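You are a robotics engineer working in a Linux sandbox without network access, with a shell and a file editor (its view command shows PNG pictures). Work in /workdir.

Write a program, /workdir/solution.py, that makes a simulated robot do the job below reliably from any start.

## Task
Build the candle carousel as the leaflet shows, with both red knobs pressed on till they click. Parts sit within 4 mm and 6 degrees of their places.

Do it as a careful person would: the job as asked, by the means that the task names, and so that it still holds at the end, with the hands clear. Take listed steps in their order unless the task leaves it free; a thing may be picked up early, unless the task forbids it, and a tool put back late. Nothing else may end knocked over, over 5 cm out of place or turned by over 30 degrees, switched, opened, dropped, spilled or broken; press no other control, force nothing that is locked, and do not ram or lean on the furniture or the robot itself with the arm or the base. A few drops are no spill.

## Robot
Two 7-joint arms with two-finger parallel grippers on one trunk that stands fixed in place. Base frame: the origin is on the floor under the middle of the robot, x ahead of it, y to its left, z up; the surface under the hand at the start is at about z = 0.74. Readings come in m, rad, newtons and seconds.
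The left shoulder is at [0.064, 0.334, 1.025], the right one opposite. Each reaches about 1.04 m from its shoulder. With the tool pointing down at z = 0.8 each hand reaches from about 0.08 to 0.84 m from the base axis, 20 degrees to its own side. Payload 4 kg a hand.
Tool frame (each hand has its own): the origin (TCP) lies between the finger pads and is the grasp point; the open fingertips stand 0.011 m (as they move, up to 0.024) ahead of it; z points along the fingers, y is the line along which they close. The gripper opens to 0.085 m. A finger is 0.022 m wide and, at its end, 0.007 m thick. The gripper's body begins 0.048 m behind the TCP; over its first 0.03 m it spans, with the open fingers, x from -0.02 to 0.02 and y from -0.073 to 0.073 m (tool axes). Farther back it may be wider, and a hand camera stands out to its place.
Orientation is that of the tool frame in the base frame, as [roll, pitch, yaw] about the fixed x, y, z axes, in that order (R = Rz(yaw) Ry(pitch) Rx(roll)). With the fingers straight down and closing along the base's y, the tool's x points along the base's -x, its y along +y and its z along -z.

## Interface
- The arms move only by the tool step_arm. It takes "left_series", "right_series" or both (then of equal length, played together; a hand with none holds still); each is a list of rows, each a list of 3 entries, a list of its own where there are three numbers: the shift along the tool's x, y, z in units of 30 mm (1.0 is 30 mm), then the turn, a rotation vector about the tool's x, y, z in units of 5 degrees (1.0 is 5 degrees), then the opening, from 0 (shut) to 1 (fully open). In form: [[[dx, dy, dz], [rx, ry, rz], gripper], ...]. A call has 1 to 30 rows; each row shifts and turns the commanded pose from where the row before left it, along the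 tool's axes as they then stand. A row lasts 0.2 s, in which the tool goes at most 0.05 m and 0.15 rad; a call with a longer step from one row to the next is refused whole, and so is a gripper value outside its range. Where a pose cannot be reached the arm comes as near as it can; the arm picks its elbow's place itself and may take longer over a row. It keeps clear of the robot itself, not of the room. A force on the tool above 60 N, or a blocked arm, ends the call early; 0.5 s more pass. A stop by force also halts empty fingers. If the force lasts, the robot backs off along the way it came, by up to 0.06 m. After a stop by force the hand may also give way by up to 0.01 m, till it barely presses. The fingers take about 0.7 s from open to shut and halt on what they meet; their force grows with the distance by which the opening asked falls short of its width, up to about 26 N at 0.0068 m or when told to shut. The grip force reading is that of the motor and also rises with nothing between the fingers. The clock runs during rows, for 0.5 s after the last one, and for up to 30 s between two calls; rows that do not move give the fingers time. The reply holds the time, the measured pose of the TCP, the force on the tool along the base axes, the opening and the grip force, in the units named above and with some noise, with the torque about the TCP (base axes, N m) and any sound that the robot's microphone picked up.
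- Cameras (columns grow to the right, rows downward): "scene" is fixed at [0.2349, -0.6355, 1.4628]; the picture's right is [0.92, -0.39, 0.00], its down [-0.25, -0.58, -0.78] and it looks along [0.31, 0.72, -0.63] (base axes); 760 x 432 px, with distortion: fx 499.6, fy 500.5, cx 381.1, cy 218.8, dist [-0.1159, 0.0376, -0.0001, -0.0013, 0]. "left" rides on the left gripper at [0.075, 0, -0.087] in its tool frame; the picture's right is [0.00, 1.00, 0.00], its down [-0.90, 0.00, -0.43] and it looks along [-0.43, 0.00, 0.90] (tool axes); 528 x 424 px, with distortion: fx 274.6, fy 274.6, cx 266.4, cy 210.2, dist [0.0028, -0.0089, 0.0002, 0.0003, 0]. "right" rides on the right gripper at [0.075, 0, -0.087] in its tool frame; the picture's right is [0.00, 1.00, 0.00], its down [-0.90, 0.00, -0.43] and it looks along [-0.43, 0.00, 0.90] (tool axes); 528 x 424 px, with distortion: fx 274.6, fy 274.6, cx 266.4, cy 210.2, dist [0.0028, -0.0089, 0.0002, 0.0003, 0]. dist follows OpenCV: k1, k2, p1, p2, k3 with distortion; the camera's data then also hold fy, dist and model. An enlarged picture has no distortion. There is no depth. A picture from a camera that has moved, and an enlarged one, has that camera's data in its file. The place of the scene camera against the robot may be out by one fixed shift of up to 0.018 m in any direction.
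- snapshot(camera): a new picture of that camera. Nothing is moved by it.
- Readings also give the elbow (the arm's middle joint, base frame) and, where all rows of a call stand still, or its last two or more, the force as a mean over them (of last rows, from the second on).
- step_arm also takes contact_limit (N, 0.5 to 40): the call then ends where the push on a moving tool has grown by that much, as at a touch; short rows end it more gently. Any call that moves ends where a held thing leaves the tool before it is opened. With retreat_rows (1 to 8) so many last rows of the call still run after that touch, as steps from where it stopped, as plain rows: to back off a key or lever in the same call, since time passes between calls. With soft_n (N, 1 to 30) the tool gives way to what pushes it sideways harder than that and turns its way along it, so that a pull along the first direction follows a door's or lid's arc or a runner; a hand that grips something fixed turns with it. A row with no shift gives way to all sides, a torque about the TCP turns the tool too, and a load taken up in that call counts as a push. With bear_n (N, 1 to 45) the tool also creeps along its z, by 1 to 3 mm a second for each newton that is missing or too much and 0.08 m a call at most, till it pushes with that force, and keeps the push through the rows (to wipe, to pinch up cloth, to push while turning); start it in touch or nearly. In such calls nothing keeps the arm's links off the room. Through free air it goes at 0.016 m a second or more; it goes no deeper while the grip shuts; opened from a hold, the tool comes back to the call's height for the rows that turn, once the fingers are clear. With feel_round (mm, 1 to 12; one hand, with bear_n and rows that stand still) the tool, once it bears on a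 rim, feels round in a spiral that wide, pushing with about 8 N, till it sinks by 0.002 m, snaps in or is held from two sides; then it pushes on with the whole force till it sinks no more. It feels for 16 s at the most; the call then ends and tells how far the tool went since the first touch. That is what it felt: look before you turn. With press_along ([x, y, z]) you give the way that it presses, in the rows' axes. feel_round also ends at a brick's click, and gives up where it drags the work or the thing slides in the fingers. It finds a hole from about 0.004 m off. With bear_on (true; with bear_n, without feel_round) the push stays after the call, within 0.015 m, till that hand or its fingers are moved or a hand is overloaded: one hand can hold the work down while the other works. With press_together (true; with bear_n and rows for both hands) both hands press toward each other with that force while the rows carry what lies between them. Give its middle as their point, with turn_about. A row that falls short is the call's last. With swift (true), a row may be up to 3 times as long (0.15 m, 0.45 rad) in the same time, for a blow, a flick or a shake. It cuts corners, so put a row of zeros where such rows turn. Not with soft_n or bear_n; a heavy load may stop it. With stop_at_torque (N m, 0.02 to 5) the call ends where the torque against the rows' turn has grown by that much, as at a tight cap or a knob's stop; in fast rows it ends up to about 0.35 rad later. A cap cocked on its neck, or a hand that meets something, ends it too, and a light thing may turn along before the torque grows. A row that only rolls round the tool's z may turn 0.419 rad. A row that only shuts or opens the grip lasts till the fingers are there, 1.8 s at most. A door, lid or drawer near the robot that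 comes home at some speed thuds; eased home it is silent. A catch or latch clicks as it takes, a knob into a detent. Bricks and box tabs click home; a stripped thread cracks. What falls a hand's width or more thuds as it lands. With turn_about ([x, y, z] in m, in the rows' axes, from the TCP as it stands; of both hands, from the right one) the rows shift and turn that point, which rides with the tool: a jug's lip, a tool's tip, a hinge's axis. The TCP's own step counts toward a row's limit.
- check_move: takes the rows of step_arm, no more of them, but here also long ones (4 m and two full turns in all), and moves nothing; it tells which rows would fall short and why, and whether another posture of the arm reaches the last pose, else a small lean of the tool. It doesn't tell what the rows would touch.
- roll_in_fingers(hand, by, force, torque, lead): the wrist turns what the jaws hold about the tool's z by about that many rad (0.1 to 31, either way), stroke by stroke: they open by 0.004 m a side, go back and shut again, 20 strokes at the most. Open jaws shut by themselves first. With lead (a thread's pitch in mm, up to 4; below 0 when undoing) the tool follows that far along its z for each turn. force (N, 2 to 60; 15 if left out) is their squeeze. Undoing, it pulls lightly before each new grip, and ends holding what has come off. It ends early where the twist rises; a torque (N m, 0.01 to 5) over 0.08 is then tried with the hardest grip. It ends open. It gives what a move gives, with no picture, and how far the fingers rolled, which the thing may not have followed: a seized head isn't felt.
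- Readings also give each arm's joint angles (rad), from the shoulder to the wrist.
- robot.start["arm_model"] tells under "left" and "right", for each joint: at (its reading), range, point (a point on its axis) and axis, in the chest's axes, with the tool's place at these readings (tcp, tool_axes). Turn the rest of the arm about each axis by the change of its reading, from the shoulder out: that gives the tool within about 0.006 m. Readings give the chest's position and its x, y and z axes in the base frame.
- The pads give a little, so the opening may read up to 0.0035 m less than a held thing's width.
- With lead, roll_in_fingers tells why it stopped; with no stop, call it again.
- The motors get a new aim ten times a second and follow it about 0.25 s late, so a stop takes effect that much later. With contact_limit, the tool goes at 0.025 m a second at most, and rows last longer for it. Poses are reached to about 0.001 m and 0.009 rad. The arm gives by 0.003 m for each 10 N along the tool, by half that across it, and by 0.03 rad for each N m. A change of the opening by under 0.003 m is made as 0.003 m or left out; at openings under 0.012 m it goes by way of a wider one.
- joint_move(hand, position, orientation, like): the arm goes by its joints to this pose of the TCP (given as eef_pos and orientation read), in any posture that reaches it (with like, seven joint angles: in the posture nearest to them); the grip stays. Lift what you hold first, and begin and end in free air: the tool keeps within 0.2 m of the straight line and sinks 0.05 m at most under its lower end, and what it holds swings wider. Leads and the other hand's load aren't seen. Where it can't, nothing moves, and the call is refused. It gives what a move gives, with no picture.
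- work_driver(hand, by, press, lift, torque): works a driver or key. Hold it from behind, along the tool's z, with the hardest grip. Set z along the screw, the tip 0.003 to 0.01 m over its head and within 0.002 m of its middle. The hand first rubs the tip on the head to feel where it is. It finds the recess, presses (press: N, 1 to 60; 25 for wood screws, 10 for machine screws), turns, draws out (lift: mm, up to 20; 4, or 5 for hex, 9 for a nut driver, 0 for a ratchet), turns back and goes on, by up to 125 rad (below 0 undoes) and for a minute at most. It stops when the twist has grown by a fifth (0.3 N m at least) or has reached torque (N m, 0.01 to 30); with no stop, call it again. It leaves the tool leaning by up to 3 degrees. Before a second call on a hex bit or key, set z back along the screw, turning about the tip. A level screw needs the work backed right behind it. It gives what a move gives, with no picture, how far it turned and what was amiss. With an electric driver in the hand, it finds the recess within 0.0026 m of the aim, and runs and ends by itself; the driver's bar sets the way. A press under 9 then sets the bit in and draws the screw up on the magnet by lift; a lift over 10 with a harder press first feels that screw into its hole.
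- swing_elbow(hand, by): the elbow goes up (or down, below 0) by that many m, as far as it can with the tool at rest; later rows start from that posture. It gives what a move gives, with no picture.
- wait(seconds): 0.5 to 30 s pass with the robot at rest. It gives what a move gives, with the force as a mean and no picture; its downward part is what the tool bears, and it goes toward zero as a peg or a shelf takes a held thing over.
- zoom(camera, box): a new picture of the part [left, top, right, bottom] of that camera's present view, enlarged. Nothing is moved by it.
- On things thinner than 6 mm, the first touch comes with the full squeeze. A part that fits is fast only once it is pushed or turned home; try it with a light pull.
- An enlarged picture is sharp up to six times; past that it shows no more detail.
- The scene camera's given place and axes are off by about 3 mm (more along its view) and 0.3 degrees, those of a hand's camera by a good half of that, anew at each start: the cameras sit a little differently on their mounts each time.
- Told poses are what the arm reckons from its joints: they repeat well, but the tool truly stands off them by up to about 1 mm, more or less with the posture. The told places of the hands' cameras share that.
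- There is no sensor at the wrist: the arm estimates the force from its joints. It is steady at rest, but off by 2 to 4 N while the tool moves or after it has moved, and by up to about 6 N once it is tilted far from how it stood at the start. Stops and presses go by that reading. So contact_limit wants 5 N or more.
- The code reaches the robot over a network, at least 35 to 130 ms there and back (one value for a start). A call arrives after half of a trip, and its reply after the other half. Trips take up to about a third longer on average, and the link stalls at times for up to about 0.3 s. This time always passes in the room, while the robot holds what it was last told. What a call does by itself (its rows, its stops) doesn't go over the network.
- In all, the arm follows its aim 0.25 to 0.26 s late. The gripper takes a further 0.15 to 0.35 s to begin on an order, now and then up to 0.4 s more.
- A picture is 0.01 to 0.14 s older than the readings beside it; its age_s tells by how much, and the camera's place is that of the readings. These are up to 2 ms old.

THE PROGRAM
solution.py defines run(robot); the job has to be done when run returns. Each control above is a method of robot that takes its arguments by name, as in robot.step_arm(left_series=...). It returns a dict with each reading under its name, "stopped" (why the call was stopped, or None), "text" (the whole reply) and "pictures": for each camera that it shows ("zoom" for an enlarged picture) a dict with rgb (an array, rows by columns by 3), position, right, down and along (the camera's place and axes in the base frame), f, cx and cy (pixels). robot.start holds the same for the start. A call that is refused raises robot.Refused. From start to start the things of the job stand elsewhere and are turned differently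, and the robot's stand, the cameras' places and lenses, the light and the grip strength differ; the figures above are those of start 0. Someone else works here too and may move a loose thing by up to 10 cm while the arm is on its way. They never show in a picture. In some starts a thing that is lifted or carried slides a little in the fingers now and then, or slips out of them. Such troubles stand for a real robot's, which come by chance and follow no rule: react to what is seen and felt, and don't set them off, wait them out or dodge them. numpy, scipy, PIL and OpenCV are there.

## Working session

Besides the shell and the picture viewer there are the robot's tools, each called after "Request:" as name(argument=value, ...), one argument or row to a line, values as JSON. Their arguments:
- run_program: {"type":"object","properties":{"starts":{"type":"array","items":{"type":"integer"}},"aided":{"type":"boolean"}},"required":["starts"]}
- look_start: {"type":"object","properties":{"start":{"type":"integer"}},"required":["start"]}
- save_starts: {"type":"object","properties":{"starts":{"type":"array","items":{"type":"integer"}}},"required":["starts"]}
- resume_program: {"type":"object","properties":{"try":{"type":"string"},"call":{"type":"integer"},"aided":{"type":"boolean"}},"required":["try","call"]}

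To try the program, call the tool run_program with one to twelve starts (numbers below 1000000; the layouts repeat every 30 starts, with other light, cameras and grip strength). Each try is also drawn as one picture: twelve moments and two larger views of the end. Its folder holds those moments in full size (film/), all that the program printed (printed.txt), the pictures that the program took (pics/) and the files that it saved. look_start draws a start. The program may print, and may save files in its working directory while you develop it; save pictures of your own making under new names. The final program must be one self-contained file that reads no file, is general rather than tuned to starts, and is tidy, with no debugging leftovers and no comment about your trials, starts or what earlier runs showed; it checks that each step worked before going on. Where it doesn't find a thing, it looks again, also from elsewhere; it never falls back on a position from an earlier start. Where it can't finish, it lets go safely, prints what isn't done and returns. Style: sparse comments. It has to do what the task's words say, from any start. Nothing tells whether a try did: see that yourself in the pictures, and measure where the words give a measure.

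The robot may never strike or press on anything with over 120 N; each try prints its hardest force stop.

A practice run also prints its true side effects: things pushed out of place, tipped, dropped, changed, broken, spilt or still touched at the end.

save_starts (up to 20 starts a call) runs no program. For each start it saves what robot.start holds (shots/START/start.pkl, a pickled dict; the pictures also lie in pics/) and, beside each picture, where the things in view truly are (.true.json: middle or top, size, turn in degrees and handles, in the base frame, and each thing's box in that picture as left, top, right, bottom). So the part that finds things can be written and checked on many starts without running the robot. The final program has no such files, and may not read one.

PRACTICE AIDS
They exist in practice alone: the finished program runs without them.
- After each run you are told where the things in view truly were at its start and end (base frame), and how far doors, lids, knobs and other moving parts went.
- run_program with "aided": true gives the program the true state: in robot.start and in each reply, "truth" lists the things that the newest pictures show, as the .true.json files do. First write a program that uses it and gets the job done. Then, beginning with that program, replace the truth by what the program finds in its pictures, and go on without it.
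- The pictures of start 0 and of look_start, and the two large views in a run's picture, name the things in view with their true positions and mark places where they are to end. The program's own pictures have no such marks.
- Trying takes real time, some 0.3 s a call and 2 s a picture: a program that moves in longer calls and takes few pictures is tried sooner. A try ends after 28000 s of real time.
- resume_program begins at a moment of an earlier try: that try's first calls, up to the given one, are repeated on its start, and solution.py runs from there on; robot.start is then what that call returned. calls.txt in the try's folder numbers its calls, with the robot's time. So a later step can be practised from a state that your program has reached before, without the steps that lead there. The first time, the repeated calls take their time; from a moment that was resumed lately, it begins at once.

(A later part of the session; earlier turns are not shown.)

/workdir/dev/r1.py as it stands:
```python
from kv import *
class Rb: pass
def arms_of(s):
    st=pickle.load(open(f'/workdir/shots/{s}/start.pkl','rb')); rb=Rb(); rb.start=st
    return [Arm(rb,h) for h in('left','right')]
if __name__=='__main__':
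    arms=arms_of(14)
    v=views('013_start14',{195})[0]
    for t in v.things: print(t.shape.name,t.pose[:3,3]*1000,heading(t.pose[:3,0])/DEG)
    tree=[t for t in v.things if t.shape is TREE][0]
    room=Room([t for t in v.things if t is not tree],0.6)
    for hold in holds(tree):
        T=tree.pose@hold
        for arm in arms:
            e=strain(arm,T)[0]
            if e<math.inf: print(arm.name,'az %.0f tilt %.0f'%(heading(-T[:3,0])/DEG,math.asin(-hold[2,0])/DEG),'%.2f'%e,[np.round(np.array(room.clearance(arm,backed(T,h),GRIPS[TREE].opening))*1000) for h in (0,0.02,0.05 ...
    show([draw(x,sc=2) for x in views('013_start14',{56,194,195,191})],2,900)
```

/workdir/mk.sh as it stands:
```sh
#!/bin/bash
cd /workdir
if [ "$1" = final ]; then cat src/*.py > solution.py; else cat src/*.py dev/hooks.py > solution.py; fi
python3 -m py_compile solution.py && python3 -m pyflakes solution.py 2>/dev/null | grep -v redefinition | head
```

```bash
cd /workdir && cat src/i_build.py dev/hooks.py
```

```text
# ---------------------------------------------------------------- the build

TRIES = 9
FOOT = BASE_TOP - SOCKET
FIGURES = (SNOWMAN, TREE)
# In the leaflet's order; the figures' places are on the turntable, the others on the base.
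PLACES = {TURNTABLE: [(0, 0, FOOT)],
          SNOWMAN: [(0, -POCKET_Y, DISC_TOP - POCKET_DEPTH)],
          TREE: [(0, POCKET_Y, DISC_TOP - POCKET_DEPTH)],
          TEALIGHT: [(-RING_X, RING_Y, BASE_TOP), (RING_X, RING_Y, BASE_TOP)],
          PILLAR: [(-POST_X, 0, FOOT), (POST_X, 0, FOOT)],
          BRIDGE: [(0, 0, FOOT + SHOULDER)],
          KNOB: [(-POST_X, 0, FOOT + SHOULDER + BRIDGE_TOP), (POST_X, 0, FOOT + SHOULDER + BRIDGE_TOP)],
          FAN: [(0, 0, FOOT + SPINDLE_TOP - HUB_DEPTH)]}


class Builder(Handler):
    def __init__(self, robot):
        super().__init__(robot)
        self.tried, self.failures = [], Counter()

    def build(self):
        """Works through the steps. After a mishap it goes on with what is left, first looking again if something was lost."""
        self.ready()
        steps, lost = [], False
        while True:
            try:
                if not steps:
                    self.first_survey()
                    steps = [step for shape in PLACES for step in self.pairs(shape)]
                elif lost:
                    self.survey()
                lost = False
                for part, place in steps:
                    self.do_step(part, place)
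                return
            except Trouble as trouble:
                lost = lost or isinstance(trouble, Lost)
                progress = len(self.built) + len(self.fast)
                self.failures[progress] += 1
                if self.failures[progress] == TRIES:
                    raise
                print(f"{trouble}; going at it again")

    def pairs(self, shape):
        """Pairs like parts with their places from right to left, the longer carry first."""
        places = sorted(map(frame, PLACES[shape]), key=lambda place: (self.base.pose @ place)[1, 3])
        pairs = zip(sorted(self.parts(shape), key=lambda part: part.pose[1, 3]), places)
        return sorted(pairs, key=lambda pair: -gap(pair[0].pose, self.base.pose @ pair[1])[0])

    def do_step(self, part, place):
        if part in self.loose:
            if part.pose is UNSEEN:
                raise Lost(f"the {part.shape.name} is not seen")
            places = [place @ frame(R=rot_z(a)) for a in GRIPS[part.shape].spins]
            (self.fit_figure if part.shape in FIGURES else self.fit_part)(part, places)
        if part.shape is KNOB and part not in self.fast:
            self.press_home(part)

    def choose(self, part, goals, tolls=0.0, ignore=()):
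        """A single grasp that takes a part to one of the goals; where there is none, things are first rearranged."""
        def onward(thing, dearest):
            if is_down(thing):
                spot, lift = thing.middle, GRIPS[thing.shape].drop * UP
                return plan(self.arms, thing, [shifted(standing(thing.shape, R, spot), lift) for R in attitudes(thing, True)], room)
            move = plan(self.arms, thing, goals, room, tolls=tolls, tried=self.tried)
            return move if move and move.cost < dearest else None
        name, room = part.shape.name, self.room(part, *ignore)
        if self.takeable(part, room):
            if is_down(part) and self.relay(part, True):
                raise Trouble(f"the {name} had to be righted")
            for dearest in (3, math.inf):
                move = not is_down(part) and onward(part, dearest)
                if move:
                    self.tried.append(move)
                    return move
                if self.relay(part, useful=lambda stood: onward(stood, dearest)):
                    raise Trouble(f"the {name} had to be set down anew")
        elif self.make_room(part):
            raise Trouble(f"room had to be made round the {name}")
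        raise Lost(f"there is no way to take hold of the {name}")

    def seat(self, part, move, carrier, local):
        """Carries a part to its place and checks that it sits there."""
        self.carry(part, move, carrier, local, GRIPS[part.shape].entry)
        if part.shape is KNOB and move.arm.clicked:
            self.fast.append(part)
        else:
            self.confirm(move.arm, part, SEATED)
        if part.shape is SNOWMAN:
            self.read_nose(part)
        if not self.accept(part, [carrier.pose @ local]):
            raise Trouble(f"the {part.shape.name} does not sit right")

    def accept(self, part, goals):
        """Counts a part as built if it is at one of the goals."""
        goal = min(goals, key=lambda T: gap(T, part.pose)[1])
        off, tilt = apart(part, Thing(part.shape, goal)), angle(part.pose[:3, 2], UP)
        turn = abs(heading(goal[:3, :3].T @ part.pose[:3, 0])) if part.shape in (SNOWMAN, BRIDGE, FAN) else 0.0
        if (np.array([off / MM, tilt / DEG, turn / DEG]) > ([6, 20, 1] if part.shape is KNOB else [3, 5, 3.5])).any():
            return False
        part.pose = goal
        self.loose.remove(part)
        self.built.append(part)
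        self.tried = []
        return True

    def fit_part(self, part, places):
        if self.turntable in self.built:
            self.spin(0.0)
        if part.shape is KNOB and self.failures:
            part.pose = with_lean(part, self.circle(part), self.others(part))[0].pose
        goals = [self.base.pose @ place for place in places]
        if not self.accept(part, goals):
            move = self.choose(part, goals)
            self.seat(part, move, self.base, places[move.goal])

    def press_home(self, knob):
        """Presses a knob onto its pin with the tips of the shut fingers."""
        room, top, options = self.room(knob), knob.at(knob.shape.edges[:, 2].max()), []
        for tilt in (0, 12, 24, -12, -24):
            for R in (pointing(azimuth, tilt * DEG) for azimuth in AZIMUTHS):
                T = frame(top - R @ [9 * MM * np.sign(tilt), 0, fingertip(0)], R)
                for arm in self.arms:
                    effort, roll = strain(arm, T)
                    if effort < math.inf:
                        way = gap(arm.commanded, T)[0] + 0.05 * abs(roll - arm.joints[6])
                        options.append((effort + room.crowding(arm, T, 0) + abs(tilt) / 20 + way, arm, T))
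        arm, T = cheapest(options, "a knob is out of reach")
        arm.opening, arm.clicked = 0.0, False
        self.travel(arm, shifted(T, 0.025 * UP))
        arm.move([shifted(T, 8 * MM * UP)])
        arm.creep(T, TOUCH)
        arm.press()
        arm.glide([shifted(T, 0.04 * UP)], step=0.01)
        if not arm.clicked:
            self.loosen(knob)
            arm.jaws(FULL_OPENING)
            self.confirm(arm, knob, SEATED)
            raise Trouble("a knob has not clicked")
        self.fast.append(knob)

    def read_pockets(self):
        turntable = self.turntable
        view = self.look_down(turntable, turntable.at(DISC_TOP) - [0.03, 0, 0], 0.33)
        others = self.others(turntable)
        found = turntable.moved(best_spin([turntable], [view], others, math.pi, 6 * DEG))
        found, _ = settle(found, [view], others, give=(1, 1, 1, 0.3, 0.3, 6))
        turntable.pose = frame(self.base.at(FOOT), rot_z(heading(found.pose[:3, 0])))

    def read_nose(self, snowman):
        view = self.look_down(snowman, snowman.at(NOSE), 0.28 if snowman in self.riders() else 0.2)
        snowman.pose = with_nose(snowman, view, self.others(snowman)).pose

    def fit_figure(self, part, places):
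        """Turns the figure's pocket toward a hand, which has to lean to keep off the spindle, and sets the figure in."""
        turntable = self.turntable
        riders = [thing for thing in self.built if thing.shape in FIGURES]
        if not riders:
            self.read_pockets()
        if part.shape is SNOWMAN and not is_down(part):
            self.read_nose(part)
        if self.accept(part, [turntable.pose @ place for place in places]):
            return
        turns = [0.0] if part in self.riders() else AZIMUTHS if len(places) == 1 else AZIMUTHS[::2]
        options = [(turn, place) for turn in turns for place in places]
        goals = [turntable.pose @ frame(R=rot_z(turn)) @ place for turn, place in options]
        move = self.choose(part, goals, np.array([0.15 * (turn != 0) for turn, _ in options]), riders)
        turn, place = options[move.goal]
        self.spin(heading(turntable.pose[:3, 0]) + turn - heading(self.base.pose[:3, 0]))
        self.seat(part, move, turntable, place)

    def spin(self, yaw):
        """Turns the turntable by its spindle till it stands at an angle to the base."""
        turntable, riders = self.turntable, self.riders()
        for _ in range(3):
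            goal = self.base.pose @ frame(FOOT * UP, rot_z(yaw))
            if gap(turntable.pose, goal)[1] < 2 * DEG:
                return
            ways = [hold for hold in holds(turntable) if hold.pose[2, 2] < -0.999]
            move = plan(self.arms, turntable, [goal], self.room(turntable), ways)
            if move is None:
                raise Trouble("the spindle is out of reach")
            arm, before = move.arm, turntable.pose
            self.grasp(arm, turntable, move.hold)
            arm.held = None
            arm.move(arm.sweep(arm.commanded, frame(arm.commanded[:3, 3], (goal @ move.hold.pose)[:3, :3])), turn=0.1)
            turntable.pose = before
            self.shift(riders, goal @ inverse(before))
            self.let_go(arm, turntable)
            if self.read_spin([arm.picture(surround(turntable.at(DISC_TOP), 0.07))]) < 0.4:
                raise Lost("the turntable is not as expected")
        raise Trouble("the turntable does not stay turned")

    def undone(self):
        parts = [thing.shape for thing in self.loose] if self.loose else KIT
        left = [f"a {shape.name} is not in place" for shape in parts if shape is not BLOCK]
        return left + ["a knob has not clicked" for thing in self.built if thing.shape is KNOB and thing not in self.fast]

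    def withdraw(self):
        for arm in sorted(self.arms, key=lambda a: -gap(a.commanded, self.parking(a))[0]):
            try:
                self.park(arm)
            except Trouble:
                arm.glide([shifted(arm.commanded, 0.08 * UP)], contact_limit=15)


def run(robot):
    builder = Builder(robot)
    try:
        builder.build()
    except (Trouble, robot.Refused) as trouble:
        print(f"Stopping: {trouble}. Not done: {'; '.join(builder.undone())}.")
    builder.withdraw()


# ======== development hooks
import builtins, pickle, time, traceback
_log = open("log.txt", "w")
np.set_printoptions(precision=1, suppress=True, linewidth=220)
G = dict(clock=0.0, truth=[], calls=0, B=None, text="")
KEEP = []
NAMES = {'carousel base': BASE, 'carousel turntable': TURNTABLE, 'turned fir tree': TREE, 'turned snowman': SNOWMAN, 'carousel pillar': PILLAR,
         'carousel bridge': BRIDGE, 'carousel fan': FAN, 'carousel tealight': TEALIGHT, 'ball knob': KNOB, 'spindle block': BLOCK}
def log(*a): builtins.print("%6.1f #%d" % (G["clock"], G["calls"]), *a, file=_log, flush=True)
def print(*a): log("PRINT", *a); builtins.print(*a)
class Spy:
    def __init__(s, r): s.r = r; s.start = r.start; s.Refused = r.Refused
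    def __getattr__(s, n):
        f = getattr(s.r, n)
        def call(**k):
            fake = False
            if n == "step_arm" and G.get("drop") is not None:
                key = G["droparm"].name + "_series"
                if key in k:
                    rows = k[key]
                    if G["drop"] < len(rows):
                        wide = (G["droparm"].width + 0.012) / 0.085
                        k[key] = [[r[0], r[1], r[2] if i < G["drop"] else wide] for i, r in enumerate(rows[:G["drop"] + 3])]
                        k[key] = (k[key] + [[[0, 0, 0], [0, 0, 0], wide]] * 4)[:30]; fake = True; G["drop"] = None
                    else: G["drop"] -= len(rows)
            rep = f(**k)
            if fake: rep = dict(rep, text=rep["text"] + "\nFAKE left the tool", stopped="fake drop")
            G["calls"] += 1; G["clock"] = rep.get("clock", G["clock"]); G["rep"] = rep
            if n == "zoom": G["truth"] = rep.get("truth") or []
            extra = [l for l in rep["text"].split("\n") if not l.startswith(("clock", "left_", "right_", "chest", "stops so far", "stopped in")) and "joints allow" not in l] if n != "zoom" else []
            if rep.get("stopped") or any(l.strip() for l in extra): log("   reply", n, (rep.get("stopped") or "")[:75], "|", " / ".join(extra)[:400])
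            return rep
        return call
def vs_truth(t):
    mid = t.at(t.shape.edges[:, 2].max() / 2)
    c = [x for x in G["truth"] if NAMES.get(x["name"]) is t.shape]
    if not c: return ""
    x = min(c, key=lambda x: norm(mid - x["centre"]))
    return "truth d%s tilt %.1f/%d yaw %.0f/%.0f" % ((mid - x["centre"]) * 1000, angle(t.pose[:3, 2], UP) / DEG, x["tilt"], heading(t.pose[:3, 0]) / DEG, x["yaw"])
_picture = Arm.tile
def picture(self, low, high):
    v = _picture(self, low, high); B = G["B"]
    fr = sys._getframe(1)
    while fr.f_code.co_name in ("picture", "<listcomp>"): fr = fr.f_back
    v.k = dict(pic=dict(rgb=cv2.imencode(".png", v.rgb)[1], f=v.f, centre=v.centre, told=v.told), hand=self.name, pose=self.pose, width=self.width, n=G["calls"],
               clock=G["clock"], truth=G["truth"], tag=fr.f_code.co_name, arm=self)
    KEEP.append(v.k); G["view"] = v; note(v)
    return v
def note(v):
    B = G["B"]; a = v.arm
    v.k.update(cal=(a.camera_error, a.offset, a.table_colour), held=a.held and (B.built + B.loose).index(a.held),
               nbuilt=len(B.built), things=[(t.shape.name, t.pose) for t in B.built + B.loose])
import sys
Arm.tile = picture
def wrapm(cls, name, after=None, before=None):
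    f = getattr(cls, name)
    def g(self, *a, **k):
        st = before(self, *a, **k) if before else None
        try: r = f(self, *a, **k)
        except Trouble as e:
            log("   !", name, e, G["sups"][:8] if name in ("confirm", "measure") else ""); raise
        if after: after(self, r, st, *a, **k)
        return r
    setattr(cls, name, g)
_fit = fit
def fit(*a, **k):
    D, s = _fit(*a, **k); G.setdefault("sups", []).append(round(float(s), 2)); return D, s
wrapm(Workplace, "locate", lambda s, r, st, shape, views, others, area=None, fallen=False: log("  locate", shape.name, len(views), "sure %.2f" % r[1], r[0] and (r[0].middle * 1000, vs_truth(r[0]))) if fallen else None)
_plan = plan
def plan(arms, part, *a, **k):
    t0 = time.process_time(); m = _plan(arms, part, *a, **k)
    log("plan", part.shape.name, m and "%s tilt %.0f cost %.2f goal %d" % (m.arm.name, math.asin(-m.hold.pose[2, 0]) / DEG, m.cost, m.goal) + ' w%.0f' % (m.hold.width * 1000), "cpu %.1f" % (time.process_time() - t0))
    return m
def b_confirm(s, arm, thing, *a): G["sups"] = []; return thing.pose
def a_confirm(s, r, st, arm, thing, *a):
    note(r); m = thing.shape.middle * UP
    log("  confirm", thing.shape.name, G["sups"][-1], "moved", (thing.at(thing.shape.middle) - apply(st, m)) * 1000, "%.1f deg" % (gap(st, thing.pose)[1] / DEG), vs_truth(thing))
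wrapm(Workplace, "confirm", a_confirm, b_confirm)
def b_measure(s, arm, carrier, seat): G["sups"] = []; return arm.hold, carrier.pose
def a_measure(s, r, st, arm, carrier, seat):
    note(G["view"]); p = arm.held; h = GRIPS[p.shape].height * UP
    seat = carrier.pose @ inverse(st[1]) @ seat
    log("  measure", p.shape.name, G["sups"], "in hand", (apply(arm.hold, h) - apply(st[0], h)) * 1000, rotvec(arm.hold[:3, :3] @ st[0][:3, :3].T) / DEG,
        "carrier", (carrier.pose - st[1])[:3, 3] * 1000, "%.1f" % (wrap(heading(carrier.pose[:3, 0]) - heading(st[1][:3, 0])) / DEG),
        "off seat", (p.pose - seat)[:3, 3] * 1000, vs_truth(p), "| carrier", vs_truth(carrier) if carrier is not FLOOR else "")
wrapm(Handler, "measure", a_measure, b_measure)
def a_survey(s, r, st, *a):
    for t in s.built + s.loose: log("  survey", t.shape.name, t.pose[:3, 3] * 1000, "tilt %.0f" % (angle(t.pose[:3, 2], UP) / DEG))
    log("  SURVEY changed:", [(t.shape.name, "MISSING" if t.pose[2, 3] < 0 else "%s %.0f" % (t.pose[:3, 3] * 1000, angle(t.pose[:3, 2], UP) / DEG)) for t in s.built + s.loose if t.pose[2, 3] < 0 or (st[t][2, 3] > 0 and gap(st[t], t.pose)[0] > 0.004)], "views", len(KEEP))
wrapm(Workplace, "survey", a_survey, lambda s, *a: {t: t.pose for t in s.built + s.loose})
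_recheck = recheck
def recheck(thing, views, others, give=None, *a):
    r = _recheck(thing, views, others, give, *a)
    if give is SEATED and len(views) > 1: log("  built check", thing.shape.name, "%.2f" % r[1], (r[0].middle - thing.middle) * 1000)
    return r
_with_lean = with_lean
def with_lean(*a):
    r = _with_lean(*a); log("  LEAN %.2f" % r[1], vs_truth(r[0])); return r
wrapm(Workplace, "read_spin", lambda s, r, st, v: log("  read_spin %.2f" % r, vs_truth(s.turntable)))
wrapm(Workplace, "straighten", lambda s, r, st, arm: log("STRAIGHTENED", arm.name, st[1], arm.joints) if st[0] else None, lambda s, arm: (arm.astray(), arm.joints))
def a_cal(s, r, st):
    a_survey(s, r, {t: UNSEEN for t in s.built + s.loose})
    for a in s.arms: log("  cal", a.name, a.camera_error[:3, 3] * 1000, rotvec(a.camera_error[:3, :3]) * 1000, a.offset * 1000)
wrapm(Workplace, "first_survey", a_cal)
wrapm(Arm, "creep", lambda s, r, st, T, *a, **k: log("  creep", r, "off", (s.pose - T)[:3, 3] * 1000, "dF", s.force - st), lambda s, *a, **k: s.force)
wrapm(Arm, "jaws", lambda s, r, st, o: log("  jaws %.1f -> %.1f" % (o * 1000, s.width * 1000), "grip %.1f" % G["rep"].get(s.name + "_grasp_force", 0), "dF", s.force - st), lambda s, *a, **k: s.force)
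wrapm(Arm, "press", lambda s, r, st: log("  press", s.clicked, (s.pose - st)[:3, 3] * 1000, s.force, "trace", G.pop("trace")), lambda s: (G.update(trace=[], t0=s.pose), s.pose)[1])
wrapm(Arm, "read", lambda s, r, st, rep: G["trace"].append("%s %.0fN" % ((s.pose - G["t0"])[:3, 3] * 1000, s.force[2])) if "trace" in G else None)
wrapm(Workplace, "drive", lambda s, r, st, arm, goal, part=None: log("  drive", arm.name, goal[:3, 3] * 1000, "err", (arm.pose - goal)[:3, 3] * 1000, "%.1f deg" % (gap(arm.pose, goal)[1] / DEG), "dq7 %.2f" % (arm.joints[6] - arm.slack(goal)[1])) if VERBOSE else None)
wrapm(Builder, "accept", lambda s, r, st, part, *a: log("SEATED", part.shape.name) if r else None)
def b_seat(s, part, move, carrier, local):
    G["aim"] = carrier.pose @ local
    if part.shape.name in DROPS and part not in G.setdefault("dropped", []):
        G["dropped"].append(part); G["next_drop"] = True
wrapm(Builder, "seat", None, b_seat)
def a_grasp(s, r, st, arm, part, hold):
    if G.pop("next_drop", None):
        rng = np.random.default_rng(int(abs(arm.pose[0, 3]) * 1e7)); G["droparm"] = arm
        if NEAR: G["near"] = max(0.001, rng.uniform(-0.03, 0.11))
        else: G["drop"] = int(rng.integers(5, 30))
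def b_play(arm, poses, *a, **k):
    if G.get("near") and arm.held:
        seat = G["aim"] @ inverse(arm.hold)
        close = [i for i, T in enumerate(poses) if norm((T - seat)[:2, 3]) < G["near"] and (G["near"] > 0.002 or T[2, 3] - seat[2, 3] < GRIPS[arm.held.shape].entry + 0.023)]
        if close: log("DROP near %.0f mm, height %.0f" % (G["near"] * 1000, (poses[close[0]] - seat)[2, 3] * 1000)); G["drop"] = close[0]; G["near"] = None
wrapm(Arm, "play", None, b_play)
NEAR = True
wrapm(Handler, "grasp", a_grasp)
wrapm(Handler, "lower", lambda *a: G.update(drop=None, near=None))
wrapm(Handler, "relay", lambda s, r, st, part, *a, **k: log("RELAY", part.shape.name, r))
wrapm(Handler, "slide_block", lambda s, r, st, part: log("SLIDE", r))
DROPS = []
SETS = [("pillar", "knob"), ("turntable", "knob"), ("snowman", "tealight", "bridge"), ("tree", "pillar", "fan")]
wrapm(Workplace, "look_round", lambda s, r, st, arm, t: (note(G["view"]), log("  look_round", r, t.shape.name, t.pose[:3, 3] * 1000, vs_truth(t))))
wrapm(Builder, "spin", lambda s, r, st, yaw: log("SPUN %.0f" % (yaw / DEG), vs_truth(s.riders()[0])))
_with_nose = with_nose
def with_nose(*a):
    t = _with_nose(*a); log("  nose", vs_truth(t)); return t
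_init = Workplace.__init__
def init(self, robot): _init(self, robot); G["B"] = self
Workplace.__init__ = init
VERBOSE = False
_run = run
def run(robot):
    if SETS:
        DROPS.extend(SETS[int(robot.start["pictures"]["scene"]["rgb"].sum()) % len(SETS)]); log("DROPS", DROPS)
    try: _run(Spy(robot))
    except Exception: log(traceback.format_exc()); builtins.print("CRASH", traceback.format_exc()[-300:])
    for k in KEEP:
        a = k.pop("arm")
        if k["tag"] in ("overview", "circle"): k["cal"] = (a.camera_error, a.offset, a.table_colour)
    pickle.dump(KEEP, open("keep.pkl", "wb"))
    log("END cpu %.0f" % time.process_time())
```

```bash
cd /workdir && ./mk.sh && cat dev/r4.py dev/r5.py dev/r7.py
```

```text
from r1 import *
import io,contextlib
class Sim(Builder):
    def __init__(s,arms,built,loose,edge=0.62):
        s.arms,s.built,s.loose,s.edge,s.block_moved,s.fast,s.tried,s.failures,s.log=arms,built,loose,edge,False,[],[],Counter(),[]
        s.turntable=[t for t in built+loose if t.shape is TURNTABLE][0]
    def carry(s,part,move,carrier,local,entry):
        arm=move.arm; h=move.hold; T=part.pose@h.pose
        arm.opening=h.opening; arm.commanded=s.parking(arm); arm.width=arm.opening
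        s.room().route(arm,s.above(part,T),CRUISE)
        arm.commanded=shifted(backed(T,0.015),0.02*UP); arm.width=h.width
        G=carrier.pose@local@h.pose
        s.room(part).route(arm,shifted(G,(entry+0.022)*UP),arm.commanded[2,3],apply(inverse(h.pose),part.shape.skin[::3,:3]))
        s.log.append('%s %s %.0f>%.0f h%.0f w%.0f c%.1f'%('seat' if carrier is not FLOOR else 'up' if local[2,2]>0.9 else 'lay',arm.name[0],angle(-T[:3,2],UP)/DEG,angle(-G[:3,2],UP)/DEG,h.pose[2,3]*1000,h.width*1000,h.cost))
        part.pose=carrier.pose@local; arm.commanded=s.parking(arm); arm.clicked=True
    def confirm(s,*a): pass
    def read_nose(s,*a): pass
    def read_pockets(s,*a): pass
    def grasp(s,arm,part,hold): s.log.append('slide'); arm.glide=lambda *a,**k:None
    def let_go(s,*a): pass
    def spin(s,yaw):
        r=s.riders(); s.shift(r,s.base.pose@frame(FOOT*UP,rot_z(yaw))@inverse(r[0].pose))
    def attempt(s,part,place):
        errs=[]
        for i in range(6):
            n=len(s.log)
            try: s.do_step(part,place); return 'ok'
            except Trouble as e:
                errs.append(str(e))
                if isinstance(e,Lost): break
                if 'free way' in str(e): s.log.append('NOWAY')
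        return 'FAIL '+errs[-1]
from r4 import *
import q1
def stage(s,upto):
    arms,things=q1.layout(s); things=[Thing(SH[t.shape.name],t.pose) for t in things]
    base=[t for t in things if t.shape is BASE][0]
    if not any(t.shape is TURNTABLE for t in things): return None,None
    S=Sim(arms_of(s),[base],[t for t in things if t is not base],max(0.62,max(t.points[:,1].max() for t in things)+0.04))
    for sh,pl in PLACES.items():
        if sh is upto: return S,pl
        for p in pl:
            if S.parts(sh): t=S.parts(sh)[0]; t.pose=base.pose@frame(np.array(p)+(sh in FIGURES)*FOOT*UP); S.loose.remove(t); S.built.append(t)
def case(seed,it):
    rng=np.random.default_rng([seed,it])
    sh,lean=[(PILLAR,90),(TURNTABLE,107),(TREE,103),(SNOWMAN,95),(KNOB,rng.uniform(75,110)),(KNOB,170),(TEALIGHT,90),(KNOB,0)][it%8]
    on=(it//8)%2
    s=int(rng.integers(20)); S,pl=stage(s,sh)
    if not S or not S.parts(sh) or not S.parts(BLOCK): return
    p=S.parts(sh)[0]; o=p.pose[:3,3].copy(); tree=S.room(p,*([S.base] if on else [])).tree
    for _ in range(2999):
        T=resting(sh,lean*DEG,rng.uniform(0,6.3)); c=o+rng.uniform()*(S.base.middle-o)+rng.normal(size=3)*0.05
        if on: c=S.base.middle+level(rng.uniform(0,6.3))*rng.uniform(0.0,0.095); T=shifted(T,BASE_TOP*UP)
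        p.pose=shifted(T,(c-apply(T,sh.middle*UP))*[1,1,0]); Q=p.points
        d=tree.query(Q)[0].min()
        if on and d>0.003 and Q[:,0].max()<0.77 and (sh is not TURNTABLE or norm((p.at(0.02)-S.base.middle)[:2])<0.09): break
        if not on and d>0.004 and Q[:,0].min()>0.4 and Q[:,0].max()<0.76 and norm((p.middle-S.base.middle)[:2])>0.11 and (abs(apply(inverse(S.parts(BLOCK)[0].pose),p.middle))[:2]>[.115,.03]).any(): break
    else: return
    return S,p,frame(pl[int(rng.integers(len(pl)))]),'%d %s %.0f %s s%d %s az%.0f gap%.0f'%(it,sh.name,lean,'ON' if on else 'table',s,(p.middle*1000).round(),heading(p.pose[:3,2])/DEG,d*1000)
if __name__=='__main__':
    its=eval(sys.argv[2]); 
    for it in (range(its) if isinstance(its,int) else its):
        c=case(int(sys.argv[1]),it)
        if c:
            S,p,place,text=c; t0=time.time(); r=S.attempt(p,place)
            print(text,r,S.log[:5],'%.0fs'%(time.time()-t0),flush=True)
from r5 import *
import kv
_r=Room.route
def route(self,arm,goal,lowest,load=None):
    try: return _r(self,arm,goal,lowest,load)
    except Trouble:
        s=arm.commanded
        print('NOWAY',arm.name,'load' if load is not None else 'empty',s[:3,3]*1000,s[:3,2],'->',goal[:3,3]*1000,goal[:3,2],'rolls %.2f %.2f'%(arm.slack(s)[1],arm.slack(goal)[1]))
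        for height in (lowest,lowest+0.1,1.12):
            A,B=(arm.within_reach(shifted(T,max(0,height-T[2,3])*UP)) for T in (s,goal))
            for nm,path in (('up',path_through([s,A],0.02,0.1)),('down',path_through([goal,B],0.02,0.1)),('across',arm.sweep(A,B))):
                print('   %.2f'%height,nm,np.array([arm.slack(T)[0] for T in path]).min().round(2),(np.array([self.leeway(arm,T,load) for T in path])*1000).round())
        raise SystemExit
Room.route=route
for seed,it in eval(sys.argv[1]):
    S,p,place,text=case(seed,it)
    try: print(text,S.attempt(p,place),S.log)
    except SystemExit: print(text,S.log)
```

```bash
cd /workdir && cat src/c_models.py src/e_find.py
```

```text
# ---------------------------------------------------------------- shapes of the parts

RED, GREEN, WOOD, WHITE, DARK, ANY, ORANGE, BARE = range(8)


class Shape:
    """A part as turned pieces and prisms, in mm about the middle of its underside."""

    def __init__(self, name, middle):
        self.name, self.middle = name, middle * MM
        self.bands = np.zeros((0, 6))
        self.solids = []
        self.edges = np.zeros((0, 14))
        self.skin = np.zeros((0, 7))

    @property
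    def colours(self):
        return [colour for colour in range(ANY) if colour in self.skin[:, 6]]

    @cached_property
    def colour(self):
        return max(self.colours, key=self.skin[:, 6].tolist().count)

    def add_edges(self, P, tangent, before, after, convex, sharp, keep=None):
        rows = np.column_stack(np.broadcast_arrays(*P.T, *np.transpose(tangent), *np.transpose(before),
                                                   *np.transpose(after), convex, sharp))
        self.edges = np.vstack([self.edges, rows if keep is None else rows[keep(P / MM)]])

    def add_skin(self, P, normal, colour):
        self.skin = np.vstack([self.skin, np.column_stack(np.broadcast_arrays(*P.T, *np.transpose(normal), colour))])

    @staticmethod
    def spokes(radius, spacing):
        n = max(8, int(2 * math.pi * radius / spacing))
        a = np.arange(n) * 2 * math.pi / n
        return np.column_stack([np.cos(a), np.sin(a), 0 * a])

    def turn(self, profile, at=(0, 0), keep=None, spacing=4 * MM):
        """profile: (radius, height, colour of the band that follows) from below, round the outside, to the top."""
        centre = np.array([*at, 0]) * MM
        rz = np.array([p[:2] for p in profile]) * MM
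        step = np.diff(rz, axis=0)
        normals = unit(step[:, ::-1] * [1, -1])
        colours = []
        for i, (a, b, n) in enumerate(zip(rz, rz[1:], normals)):
            colours.append(profile[i][2] if len(profile[i]) > 2 else colours[-1])
            self.bands = np.vstack([self.bands, [*centre[:2], *a, *b]])
            count = math.ceil(norm(b - a) / spacing)
            for r, z in a + np.outer((np.arange(count) + 0.5) / count, b - a):
                out = self.spokes(r, spacing)
                self.add_skin(centre + r * out + z * UP, n[0] * out + n[1] * UP, colours[-1])
            if i and a[0] > 0:
                m, out = normals[i - 1], self.spokes(a[0], min(2 * MM + a[0] / 50, a[0] / 6))
                sharp = m @ n < math.cos(40 * DEG) or colours[-1] != colours[-2]
                self.add_edges(centre + a[0] * out + a[1] * UP, np.cross(UP, out), m[0] * out + m[1] * UP,
                               n[0] * out + n[1] * UP, m[0] * n[1] - m[1] * n[0] > 0, sharp, keep)
        return self

    def hole(self, x, y, z, radius, facing=1):
        out = self.spokes(radius, radius / 7)
        P = (np.array([x, y, z]) + radius * out) * MM
        self.add_edges(P, np.cross(UP, out), facing * UP, facing * UP, False, True)
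        return self

    def plate(self, corners, thickness, colour, place=np.eye(4), keep=None):
        """A convex plate; its corners run anticlockwise in the x-y plane of place."""
        corners = apply(place, np.column_stack([corners, np.zeros(len(corners))]) * MM)
        up, thickness = place[:3, 2], thickness * MM
        runs = np.roll(corners, -1, axis=0) - corners
        sides = unit(np.cross(runs, up))
        limits = (sides * corners).sum(1)
        self.solids.append((np.vstack([sides, up, -up]), np.append(limits, [up @ corners[0] + thickness, -up @ corners[0]])))
        grid = apply(place, np.mgrid[-120:121:5, -120:121:5, 0:1].reshape(3, -1).T * MM)
        for face, lift in ((-up, 0), (up, thickness)):
            self.add_skin(grid[(grid @ sides.T < limits - MM).all(1)] + lift * up, face, colour)
            for corner, run, side in zip(corners, runs, sides):
                count = math.ceil(norm(run) / (2 * MM))
                P = corner + lift * up + np.outer((np.arange(count) + 0.5) / count, run)
                self.add_edges(P, unit(run), face, side, True, True, keep)
                self.add_skin(P[::2], side, ANY)
        return self

    def outline(self, eye):
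        """Points and directions of the edges that face an eye, and the points lifted off the surface."""
        P, tangent, before, after = (self.edges[:, i:i + 3] for i in (0, 3, 6, 9))
        a, b = ((eye - P) * before).sum(1) > 0, ((eye - P) * after).sum(1) > 0
        shown = np.where(a & b, self.edges[:, 13], (a != b) * self.edges[:, 12]) > 0
        found = [(P[shown], tangent[shown], unit(before + after + 0.01 * unit(eye - P))[shown])]
        for x, y, r0, z0, r1, z1 in self.bands:
            length, rho = math.hypot(r1 - r0, z1 - z0), math.hypot(eye[0] - x, eye[1] - y)
            nr, nz = (z1 - z0) / length, (r0 - r1) / length
            offset = nr * r0 + nz * (z0 - eye[2])
            if nr > 0 and abs(offset) < nr * rho:
                count = math.ceil(length / (1.5 * MM))
                t = (np.arange(count)[:, None] + 0.5) / count
                for side in (-1, 1):
                    out = level(heading(eye - [x, y, 0]) + side * math.acos(offset / (nr * rho)))
                    start, run = np.array([x, y, z0]) + r0 * out, (r1 - r0) * out + (z1 - z0) * UP
                    found.append((start + t * run, np.tile(run / length, (count, 1)), np.tile(nr * out + nz * UP, (count, 1))))
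        P, tangent, normal = map(np.vstack, zip(*found))
        return P, tangent, P + 0.3 * MM * normal

    def hides(self, P, eye):
        """Which points the shape hides from an eye."""
        x, y, r0, z0, r1, z1 = self.bands.T[:, :, None]
        rise = np.where(abs(z1 - z0) < 1e-6, 1e-5, z1 - z0)
        d, slope = eye - P, (r1 - r0) / rise
        px, py, r = P[:, 0] - x, P[:, 1] - y, r0 + slope * (P[:, 2] - z0)
        a = d[:, 0] ** 2 + d[:, 1] ** 2 - (slope * d[:, 2]) ** 2
        b = px * d[:, 0] + py * d[:, 1] - r * slope * d[:, 2]
        with np.errstate(invalid="ignore", divide="ignore"):
            root = np.sqrt(b * b - a * (px * px + py * py - r * r))
            t = (np.array([root, -root]) - b) / a
            along = (P[:, 2] + t * d[:, 2] - z0) / rise
            hidden = ((t > 0) & (t < 1) & (along >= 0) & (along <= 1)).any((0, 1))
            for normals, limits in self.solids:
                speed = d @ normals.T
                t = (limits - P @ normals.T) / speed
                hidden |= np.where(speed < 0, t, 0).max(1, initial=0) < np.where(speed > 0, t, 1).min(1, initial=1)
        return hidden


class Thing:
    def __init__(self, shape, pose):
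        self.shape, self.pose = shape, pose

    def moved(self, D):
        return Thing(self.shape, D @ self.pose)

    def at(self, height):
        return apply(self.pose, height * UP)

    @property
    def middle(self):
        return self.at(self.shape.middle)

    @property
    def points(self):
        return apply(self.pose, self.shape.skin[:, :3])

    def hides(self, P, eye):
        T = inverse(self.pose)
        return self.shape.hides(apply(T, P), apply(T, eye))


def rectangle(length, width):
    return np.array([[-1, -1], [1, -1], [1, 1], [-1, 1]]) * [length / 2, width / 2]


def arc(radius, middle, first, last, count):
    return [(math.sqrt(radius ** 2 - (z - middle) ** 2), z) for z in np.linspace(first, last, count)]


BASE_TOP, POST_X, RING_X, RING_Y = 0.020, 0.075, 0.052, -0.062
DISC_TOP, POCKET_Y, POCKET_DEPTH = 0.028, 0.030, 0.0065
SHOULDER, SPINDLE_TOP, SOCKET, NOSE = 0.133, 0.184, 0.013, 0.040
BRIDGE_TOP, BLOCK_TOP, HUB_DEPTH = 0.010, 0.022, 0.017

BASE = Shape("base", 20).turn([(0, 0, WOOD), (104, 0), (106, 2), (106, 20), (0, 20)], spacing=6 * MM)
BASE.hole(0, 0, 20, 3.15).hole(0, 0, 20, 8)
TURNTABLE = Shape("turntable", 28).turn([(0, 0, ANY), (2, 0), (3, 2), (3, 13), (11, 13), (11, 18, WOOD), (48, 18), (48, 28),
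                                     (3, 28), (3, 180), (0.8, 184), (0, 184)])
BRIDGE = Shape("bridge", 8).plate(rectangle(150, 22), 10, WOOD, keep=lambda P: abs(abs(P[:, 0]) - 40) < 28)
BRIDGE.turn([(0, 0, WOOD), (16, 0), (16, 10), (0, 10)], keep=lambda P: abs(P[:, 1]) > 11).hole(0, 0, 10, 3.5)
for _side in (-1, 1):
    BASE.turn([(22.7, 20, ANY), (22.7, 26), (21.1, 26), (19.4, 23.5), (19.4, 20)], at=(52 * _side, -62)).hole(75 * _side, 0, 20, 5.15)
    TURNTABLE.hole(0, 30 * _side, 28, 10.5)
    BRIDGE.turn([(0, 0, WOOD), (13, 0), (13, 10), (0, 10)], at=(75 * _side, 0),
                keep=lambda P: (abs(P[:, 1]) > 11) | (abs(P[:, 0]) > 75)).hole(75 * _side, 0, 10, 4.3)
_FOOT = [(0, 0, ANY), (9, 0), (10, 1)]
TREE = Shape("tree", 22).turn(_FOOT + [(10, 9, GREEN), (14.5, 9), (8, 27), (12, 27), (5.5, 43), (8.5, 43), (0.5, 62), (0, 62)],
                          spacing=3 * MM)
SNOWMAN = Shape("snowman", 19).turn(
    _FOOT + [(10, 9), (9, 9, WHITE)] + arc(13.5, 19, 11.5, 27.5, 7) + [(7.8, 30, RED), (9, 30), (9, 33), (7.6, 33, WHITE)]
    + arc(9.7, 39, 35, 43.5, 5) + [(7, 45.5, DARK), (10.5, 45.5), (10.5, 47), (7, 47), (7, 58), (0, 58)], spacing=3 * MM)
TEALIGHT = Shape("tealight", 16).turn([(0, 0, ANY), (18.3, 0), (18.8, 16, WHITE), (0, 16)])
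PILLAR = Shape("pillar", 75).turn([(0, 0, WOOD), (3.5, 0), (5, 2), (5, 13), (9.5, 13), (9.5, 25), (6.5, 29), (9, 35), (6.6, 41),
                               (8, 58), (8, 90), (6.6, 105), (9, 111), (6.5, 117), (9.5, 121), (9.5, 133), (4, 133),
                               (4, 150), (2.4, 153), (0, 153)])
KNOB = Shape("knob", 11).turn([(0, 0, RED), (8.4, 0), (10.2, 2.5), (10.9, 6), (10.9, 13), (10.1, 16), (8.1, 19), (4.7, 21.2), (0, 22.2)],
                          spacing=2.5 * MM).hole(0, 0, 0, 5.3, facing=-1)
FAN = Shape("fan", 42).turn([(0, 0, ANY), (14.9, 0), (14.9, 30, WOOD), (8.9, 32, RED), (8.9, 46), (6, 50), (0, 50)], spacing=3 * MM)
for _blade in range(8):
    FAN.plate([(12, -4.1), (76, -19.6), (83, -13.8), (85, 0), (83, 13.8), (76, 19.6), (12, 4.1)], 2, WOOD,
              frame(24.5 * MM * UP, rot_z(_blade * math.pi / 4) @ rot([25.5 * DEG, 0, 0])) @ frame(-2 * MM * UP),
              keep=lambda P: np.hypot(P[:, 0], P[:, 1]) > 17)
BLOCK = Shape("block", 22).plate(rectangle(230, 60), 22, WOOD)




# ---------------------------------------------------------------- finding the parts

ROUND = (TREE, SNOWMAN, TEALIGHT, PILLAR, KNOB)
FLAT, SEATED = (5, 5, 0.001, 0.001, 0.001, 3), (0.7, 0.7, 0.7, 0.3, 0.3, 2)
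LEANING, ASKEW = (5, 5, 4, 2, 2, 5), (3, 3, 3, 7, 7, 5)
FALLEN, TUMBLED = (5, 5, 1.5, 4, 4, 6), (4, 4, 4, 8, 8, 8)
LYING = {TURNTABLE: 107, TREE: 103, SNOWMAN: 90, TEALIGHT: 90, PILLAR: 90, KNOB: 90}
SURE = 0.27
SURE_FROM_AFAR = {SNOWMAN: 0.35, TEALIGHT: 0.4, BLOCK: 0.36}


def resting(shape, lean, azimuth):
    """A pose of the shape over the origin in which it touches the table."""
    R = rot_z(azimuth) @ rot_y(lean)
    return frame((TABLE - (shape.edges[:, :3] @ R[2]).min()) * UP, R)


def rests(shape):
    """The poses in which a shape may be laid out."""
    def ring(lean, count, span=360):
        return [resting(shape, lean * DEG, a * DEG) for a in np.arange(count) * span / count]
    if shape in (BRIDGE, BLOCK):
        return ring(0, 30, 180)
    if shape is TURNTABLE:
        return ring(0, 1) + ring(21, 8) + [frame((TABLE - 0.02) * UP)]
    return ring(0, 8, 45) if shape is FAN else ring(0, 1)


def likeness(shape, poses, views, known):
    """For each pose, how well the colours on and around the shape agree with the views."""
    skin = shape.skin[np.random.default_rng(0).permutation(len(shape.skin))[:260]]
    turns, colour = poses[:, :3, :3].transpose(0, 2, 1), skin[:, 6].astype(int)
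    sums = np.zeros((2, 2, len(poses)))
    for view, free in zip(views, known):
        near = (view.sample(view.clear, poses[:, :3] @ [0, 0, shape.middle, 1]) > 0) | (len(poses) == 1)
        P, N = skin[:, :3] @ turns[near] + poses[near, None, :3, 3], skin[:, 3:6] @ turns[near]
        facing = (N * unit(view.camera[:3, 3] - P)).sum(-1)
        for side, Q, weight in ((0, P, (colour != ANY) * np.maximum(facing - 0.2, 0)),
                                (1, P + 5 * MM * N, 1.0 * (abs(facing) < 0.45))):
            use = weight.any(0)
            v, u = view.pixels(Q[:, use])
            value = 1 - view.colours[v, u, shape.colour] if side else view.colours[v, u, colour[use]]
            weight = weight[:, use] * view.clear[v, u]
            sums[side][:, near] += [(weight * np.where(free[v, u], value, 0.5 * value + 0.35 * side)).sum(1), weight.sum(1)]
    on, around = (sums[:, 0] + [[0], [1]]) / (sums[:, 1] + 2)
    return on * (0.6 + 0.4 * around)


def unclaimed(view, things):
    """Which pixels show none of the things. Those that others can lie on claim only the pixels of their own hue."""
    free, hue = np.ones(view.rgb.shape[:2], bool), view.logs[..., 0]
    for thing in things:
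        uv, size = view.project(thing.points)
        shown = ((uv > -20) & (uv < np.array(free.shape[::-1]) + 20)).all(1)
        mask = np.zeros(free.shape, np.uint8)
        for centre, radius in zip(np.rint(uv[shown]).astype(int).tolist(), np.ceil(3.5 * MM / size[shown]).tolist()):
            cv2.circle(mask, centre, int(radius), 1, -1)
        if thing.shape in (BASE, BLOCK, TURNTABLE) and mask.any():
            mask &= abs(hue - np.median(hue[mask > 0])) < 0.17
        free &= mask == 0
    return free


def votes(colours, P, views, known, doubt):
    """For each point, the share of the views in which it shows one of the colours."""
    shown = [view.sample(view.clear, P) for view in views]
    tinted = [view.sample(free * view.colours[..., colours].max(-1), P) for view, free in zip(views, known)]
    return sum(seen * tint for seen, tint in zip(shown, tinted)) / (sum(shown) + doubt)


def outline_score(things, views, others, spread):
    scores = [np.zeros(1)]
    for view in views:
        P, normal = view.edges_of(things, others)
        if len(P):
            offset, merit = view.match(P, normal, spread)
            scores.append(merit * np.exp(-0.5 * (offset / spread) ** 2))
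    return np.concatenate(scores).mean()


def best_spin(things, views, others, period, step):
    """The turn about the first thing's axis that lays the group's holes and outline best on those in the views."""
    tries = [motion(things[0].pose, a * np.eye(6)[5]) for a in np.arange(0, period, step)]
    return max(tries, key=lambda D: outline_score([thing.moved(D) for thing in things], views, others, 2 * MM))


def with_spindle(turntable, views):
    """The turntable leant about its disc till its spindle lies on a thin rod in the views."""
    def rod_score(root, top):
        P = root[..., None, :] + (top - root)[:, None] * np.linspace(0.15, 0.97, 16)[:, None]
        total, count = 0, 8
        for view in views:
            side = 6 * MM * unit(np.cross((top - root)[:, None], view.camera[:3, 3] - P))
            left, middle, right = (view.sample(view.logs, P + k * side) for k in (-1, 0, 1))
            contrast = np.minimum(*(abs(middle - flank).sum(-1) for flank in (left, right)))
            shown = view.sample(view.clear, P)
            total, count = total + (shown * contrast / (contrast + 0.3)).sum(1), count + shown.sum(1)
        return total / count

    root, axis, length = turntable.at(DISC_TOP), turntable.pose[:3, 2], SPINDLE_TOP - DISC_TOP
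    square = np.mgrid[-1:1:65j, -1:1:65j, 0:1].reshape(3, -1).T
    tops = root + length * unit(UP + 0.65 * square) @ swing(UP, UP if axis[2] > 0.5 else axis).T
    top = tops[rod_score(root, tops).argmax()]
    R = swing(axis, top - root)
    return Thing(TURNTABLE, turned(turntable.pose, R, root))


def with_nose(snowman, view, others):
    """The snowman turned till its nose, which points along its -y, lies on the orange in a view from above."""
    spins = np.arange(0, 360, 2) * DEG
    P = apply(snowman.pose, [[r * MM * level(a - math.pi / 2) + NOSE * UP for r in (11, 11.5, 12, 12.5)] for a in spins])
    orange = view.sample(view.colours[..., ORANGE], P).mean(1) * view.sees(P[:, -1], others)
    if orange.max() < 0.2:
        raise Trouble("the snowman's nose is not seen")
    off = wrap(spins - spins[orange.argmax()])
    spin = spins[orange.argmax()] + np.average(off, weights=orange * (abs(off) < 20 * DEG))
    return Thing(SNOWMAN, snowman.pose @ frame(R=rot_z(spin)))


def unspun(found, before):
    """A fitted thing without the spin that a round outline cannot show."""
    if found.shape in ROUND:
        R = before.pose[:3, :3]
        return Thing(found.shape, frame(found.pose[:3, 3], swing(R[:, 2], found.pose[:3, 2]) @ R))
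    return found


def settle(thing, views, others, give=None):
    """Fits a loose thing, leaving it the freedom that its way of resting allows."""
    upright = thing.pose[2, 2] > 0.9999 and thing.shape is not TURNTABLE
    give = give or (FLAT if upright else LEANING if thing.pose[2, 2] > 0.7 else FALLEN)
    D, support = align([thing], views, give, frame(thing.middle), others)
    return unspun(thing.moved(D), thing), support


def recheck(thing, views, others, give=None, enough=0.65):
    """Fits a thing as it should rest, or askew where that is clearly better."""
    found, support = settle(thing, views, others, give)
    if support < enough and thing.pose[2, 3] > TABLE + 3 * MM:
        askew, more = settle(thing, views, others, ASKEW)
        if more > support + 0.06:
            return askew, more
    return found, support


def with_lean(knob, views, others):
    """The knob, which looks much alike from all sides, turned about its middle the way that fits the views best."""
    middle = settle(knob, views, others, TUMBLED)[0].middle
    turns = [rot_z(a * DEG) @ rot_y(lean * DEG) for lean in range(60, 181, 20) for a in range(0, 360, 20)]
    tries = [Thing(KNOB, frame(middle - R[:, 2] * KNOB.middle, R)) for R in turns]
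    tries.sort(key=lambda thing: -outline_score([thing], views, others, MM))
    upright = Thing(KNOB, frame(middle - KNOB.middle * UP))
    return max([settle(upright, views, others, (3, 3, 3, 0.001, 0.001, 3))] + [settle(thing, views, others, ASKEW) for thing in tries[:4]],
               key=lambda found: found[1])


def apart(a, b):
    return norm(a.middle - b.middle)


def coincides(thing, others):
    return any(other.shape is thing.shape and apart(thing, other) < 0.012 for other in others)


def oriented(thing, views, others):
    """A thing found by its colour, turned the way that its finer features show."""
    if thing.shape is TURNTABLE:
        thing = with_spindle(thing, views)
        return thing.moved(best_spin([thing], views, others, math.pi, 12 * DEG))
    if thing.shape is BASE:
        thing = settle(thing, views, others)[0]
        return thing.moved(best_spin([thing], views, others, 2 * math.pi, 5 * DEG))
    return thing


def likeliest(shape, candidates, views, others, known, ruled_out, give=None):
    """Fits the best of the (score, pose) candidates; returns the surest of them and how sure it is (0 to 1)."""
    best, tried = (None, 0.0), []
    for score, T in sorted(candidates, key=lambda candidate: -candidate[0]):
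        thing = Thing(shape, T)
        if score < max(best[1], SURE) or (best[1] > 0.6 and not give) or len(tried) == 12:
            break
        if not any(apart(thing, other) < 0.015 and angle(T[:3, 2], other.pose[:3, 2]) < 0.2 for other in tried):
            tried.append(thing)
            found, support = settle(oriented(thing, views, others), views, others, give)
            sure = support * likeness(shape, found.pose[None], views, known)[0]
            if sure > best[1] and not coincides(found, [*others, *ruled_out]):
                best = found, sure
    return best


def search(shape, views, others, area, hints, ruled_out):
    """The likeliest place of a shape as it is laid out on the table, and how sure that is."""
    known = [unclaimed(view, others) for view in views]
    step = 7 * MM if shape in (BASE, BLOCK) else 4 * MM
    grid = np.mgrid[area[0]:area[1]:step, area[2]:area[3]:step, 0:1].reshape(3, -1).T
    candidates, seeds = [(1.0, T) for T in hints], {}
    for T in rests(shape):
        core = apply(T, shape.middle * UP)
        height = round(core[2], 3)
        if height not in seeds:
            seeds[height] = grid[votes(shape.colours, grid + height * UP, views, known, 0.3) > 0.3]
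        poses = np.tile(T, (len(seeds[height]), 1, 1))
        poses[:, :2, 3] += (seeds[height] - core)[:, :2]
        scores = likeness(shape, poses, views, known)
        for _ in range(min(10, len(poses))):
            T = poses[scores.argmax()]
            candidates.append((scores.max(), T))
            scores[np.linalg.norm(poses[:, :3, 3] - T[:3, 3], axis=1) < 0.015] = 0
    return likeliest(shape, candidates, views, others, known, ruled_out)


def tumble(shape, seeds, weight, views, known):
    """Scores and poses, turned any way, in which a shape covers some of the seeds and matches the colours in the views."""
    random, skin = np.random.default_rng(0), shape.skin[shape.skin[:, 6] == shape.colour, :3]
    turns = Rotation.from_quat(random.normal(size=(1500, 4)))
    middles = random.choice(seeds, 1500, p=weight / weight.sum()) + turns.apply(shape.middle * UP - random.choice(skin, 1500))
    for scale in (1, 0.7, 0.5, 0.35, 0.25, 0.15, 0.1):
        poses = np.tile(np.eye(4), (len(middles), 1, 1))
        poses[:, :3, :3], poses[:, :3, 3] = turns.as_matrix(), middles - turns.apply(shape.middle * UP)
        sunk = TABLE - poses[:, 2, 3] - (poses[:, 2, :3] @ shape.edges[::7, :3].T).min(1)
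        scores = likeness(shape, poses, views, known) * expit((6 * MM - sunk) / (2 * MM))
        order = np.argsort(-scores)
        # The best pose of each direction is kept, so that a good one is not crowded out by its mirror image.
        best = order[np.sort(np.unique((poses[order, :3, 2] * 1.3).round(), axis=0, return_index=True)[1])[:12]]
        parents, spread = np.tile(best, 40), scale * (np.arange(40 * len(best)) >= len(best))[:, None]
        middles = middles[parents] + 9 * MM * spread * random.normal(size=(len(parents), 3))
        turns = Rotation.from_rotvec(20 * DEG * spread * random.normal(size=(len(parents), 3))) * turns[parents]
    return list(zip(scores[best], poses[best]))


def rummage(shape, views, others, area, ruled_out):
    """The likeliest place of a shape that may have fallen any way, also onto other things, and how sure that is."""
    known = [unclaimed(view, others) for view in views]
    seeds = np.moveaxis(np.mgrid[area[0]:area[1]:6 * MM, area[2]:area[3]:6 * MM, TABLE + 6 * MM:TABLE + 0.18:6 * MM], 0, -1)
    propped = cKDTree(np.vstack([other.points for other in others])).query(seeds, distance_upper_bound=0.025)[0] < 1
    weight = (propped | (seeds[..., 2] < TABLE + 0.035)) * votes([shape.colour], seeds, views, known, 1.0) ** 3 + 1e-9
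    for thing in (other for other in ruled_out if other.shape is shape):
        weight[np.linalg.norm(seeds - thing.middle, axis=-1) < 0.03] = 1e-9
    best = None, 0.0
    for _ in range(4):
        spot = seeds.reshape(-1, 3)[uniform_filter(weight, 3).argmax()]
        near = np.linalg.norm(seeds - spot, axis=-1) < 0.02 + shape.middle
        found = likeliest(shape, tumble(shape, seeds[near], weight[near], views, known)[:6], views, others, known, ruled_out, TUMBLED)
        best, weight[near] = max(best, found, key=lambda f: f[1]), 1e-9
        if best[1] > 0.5:
            break
    return best
```

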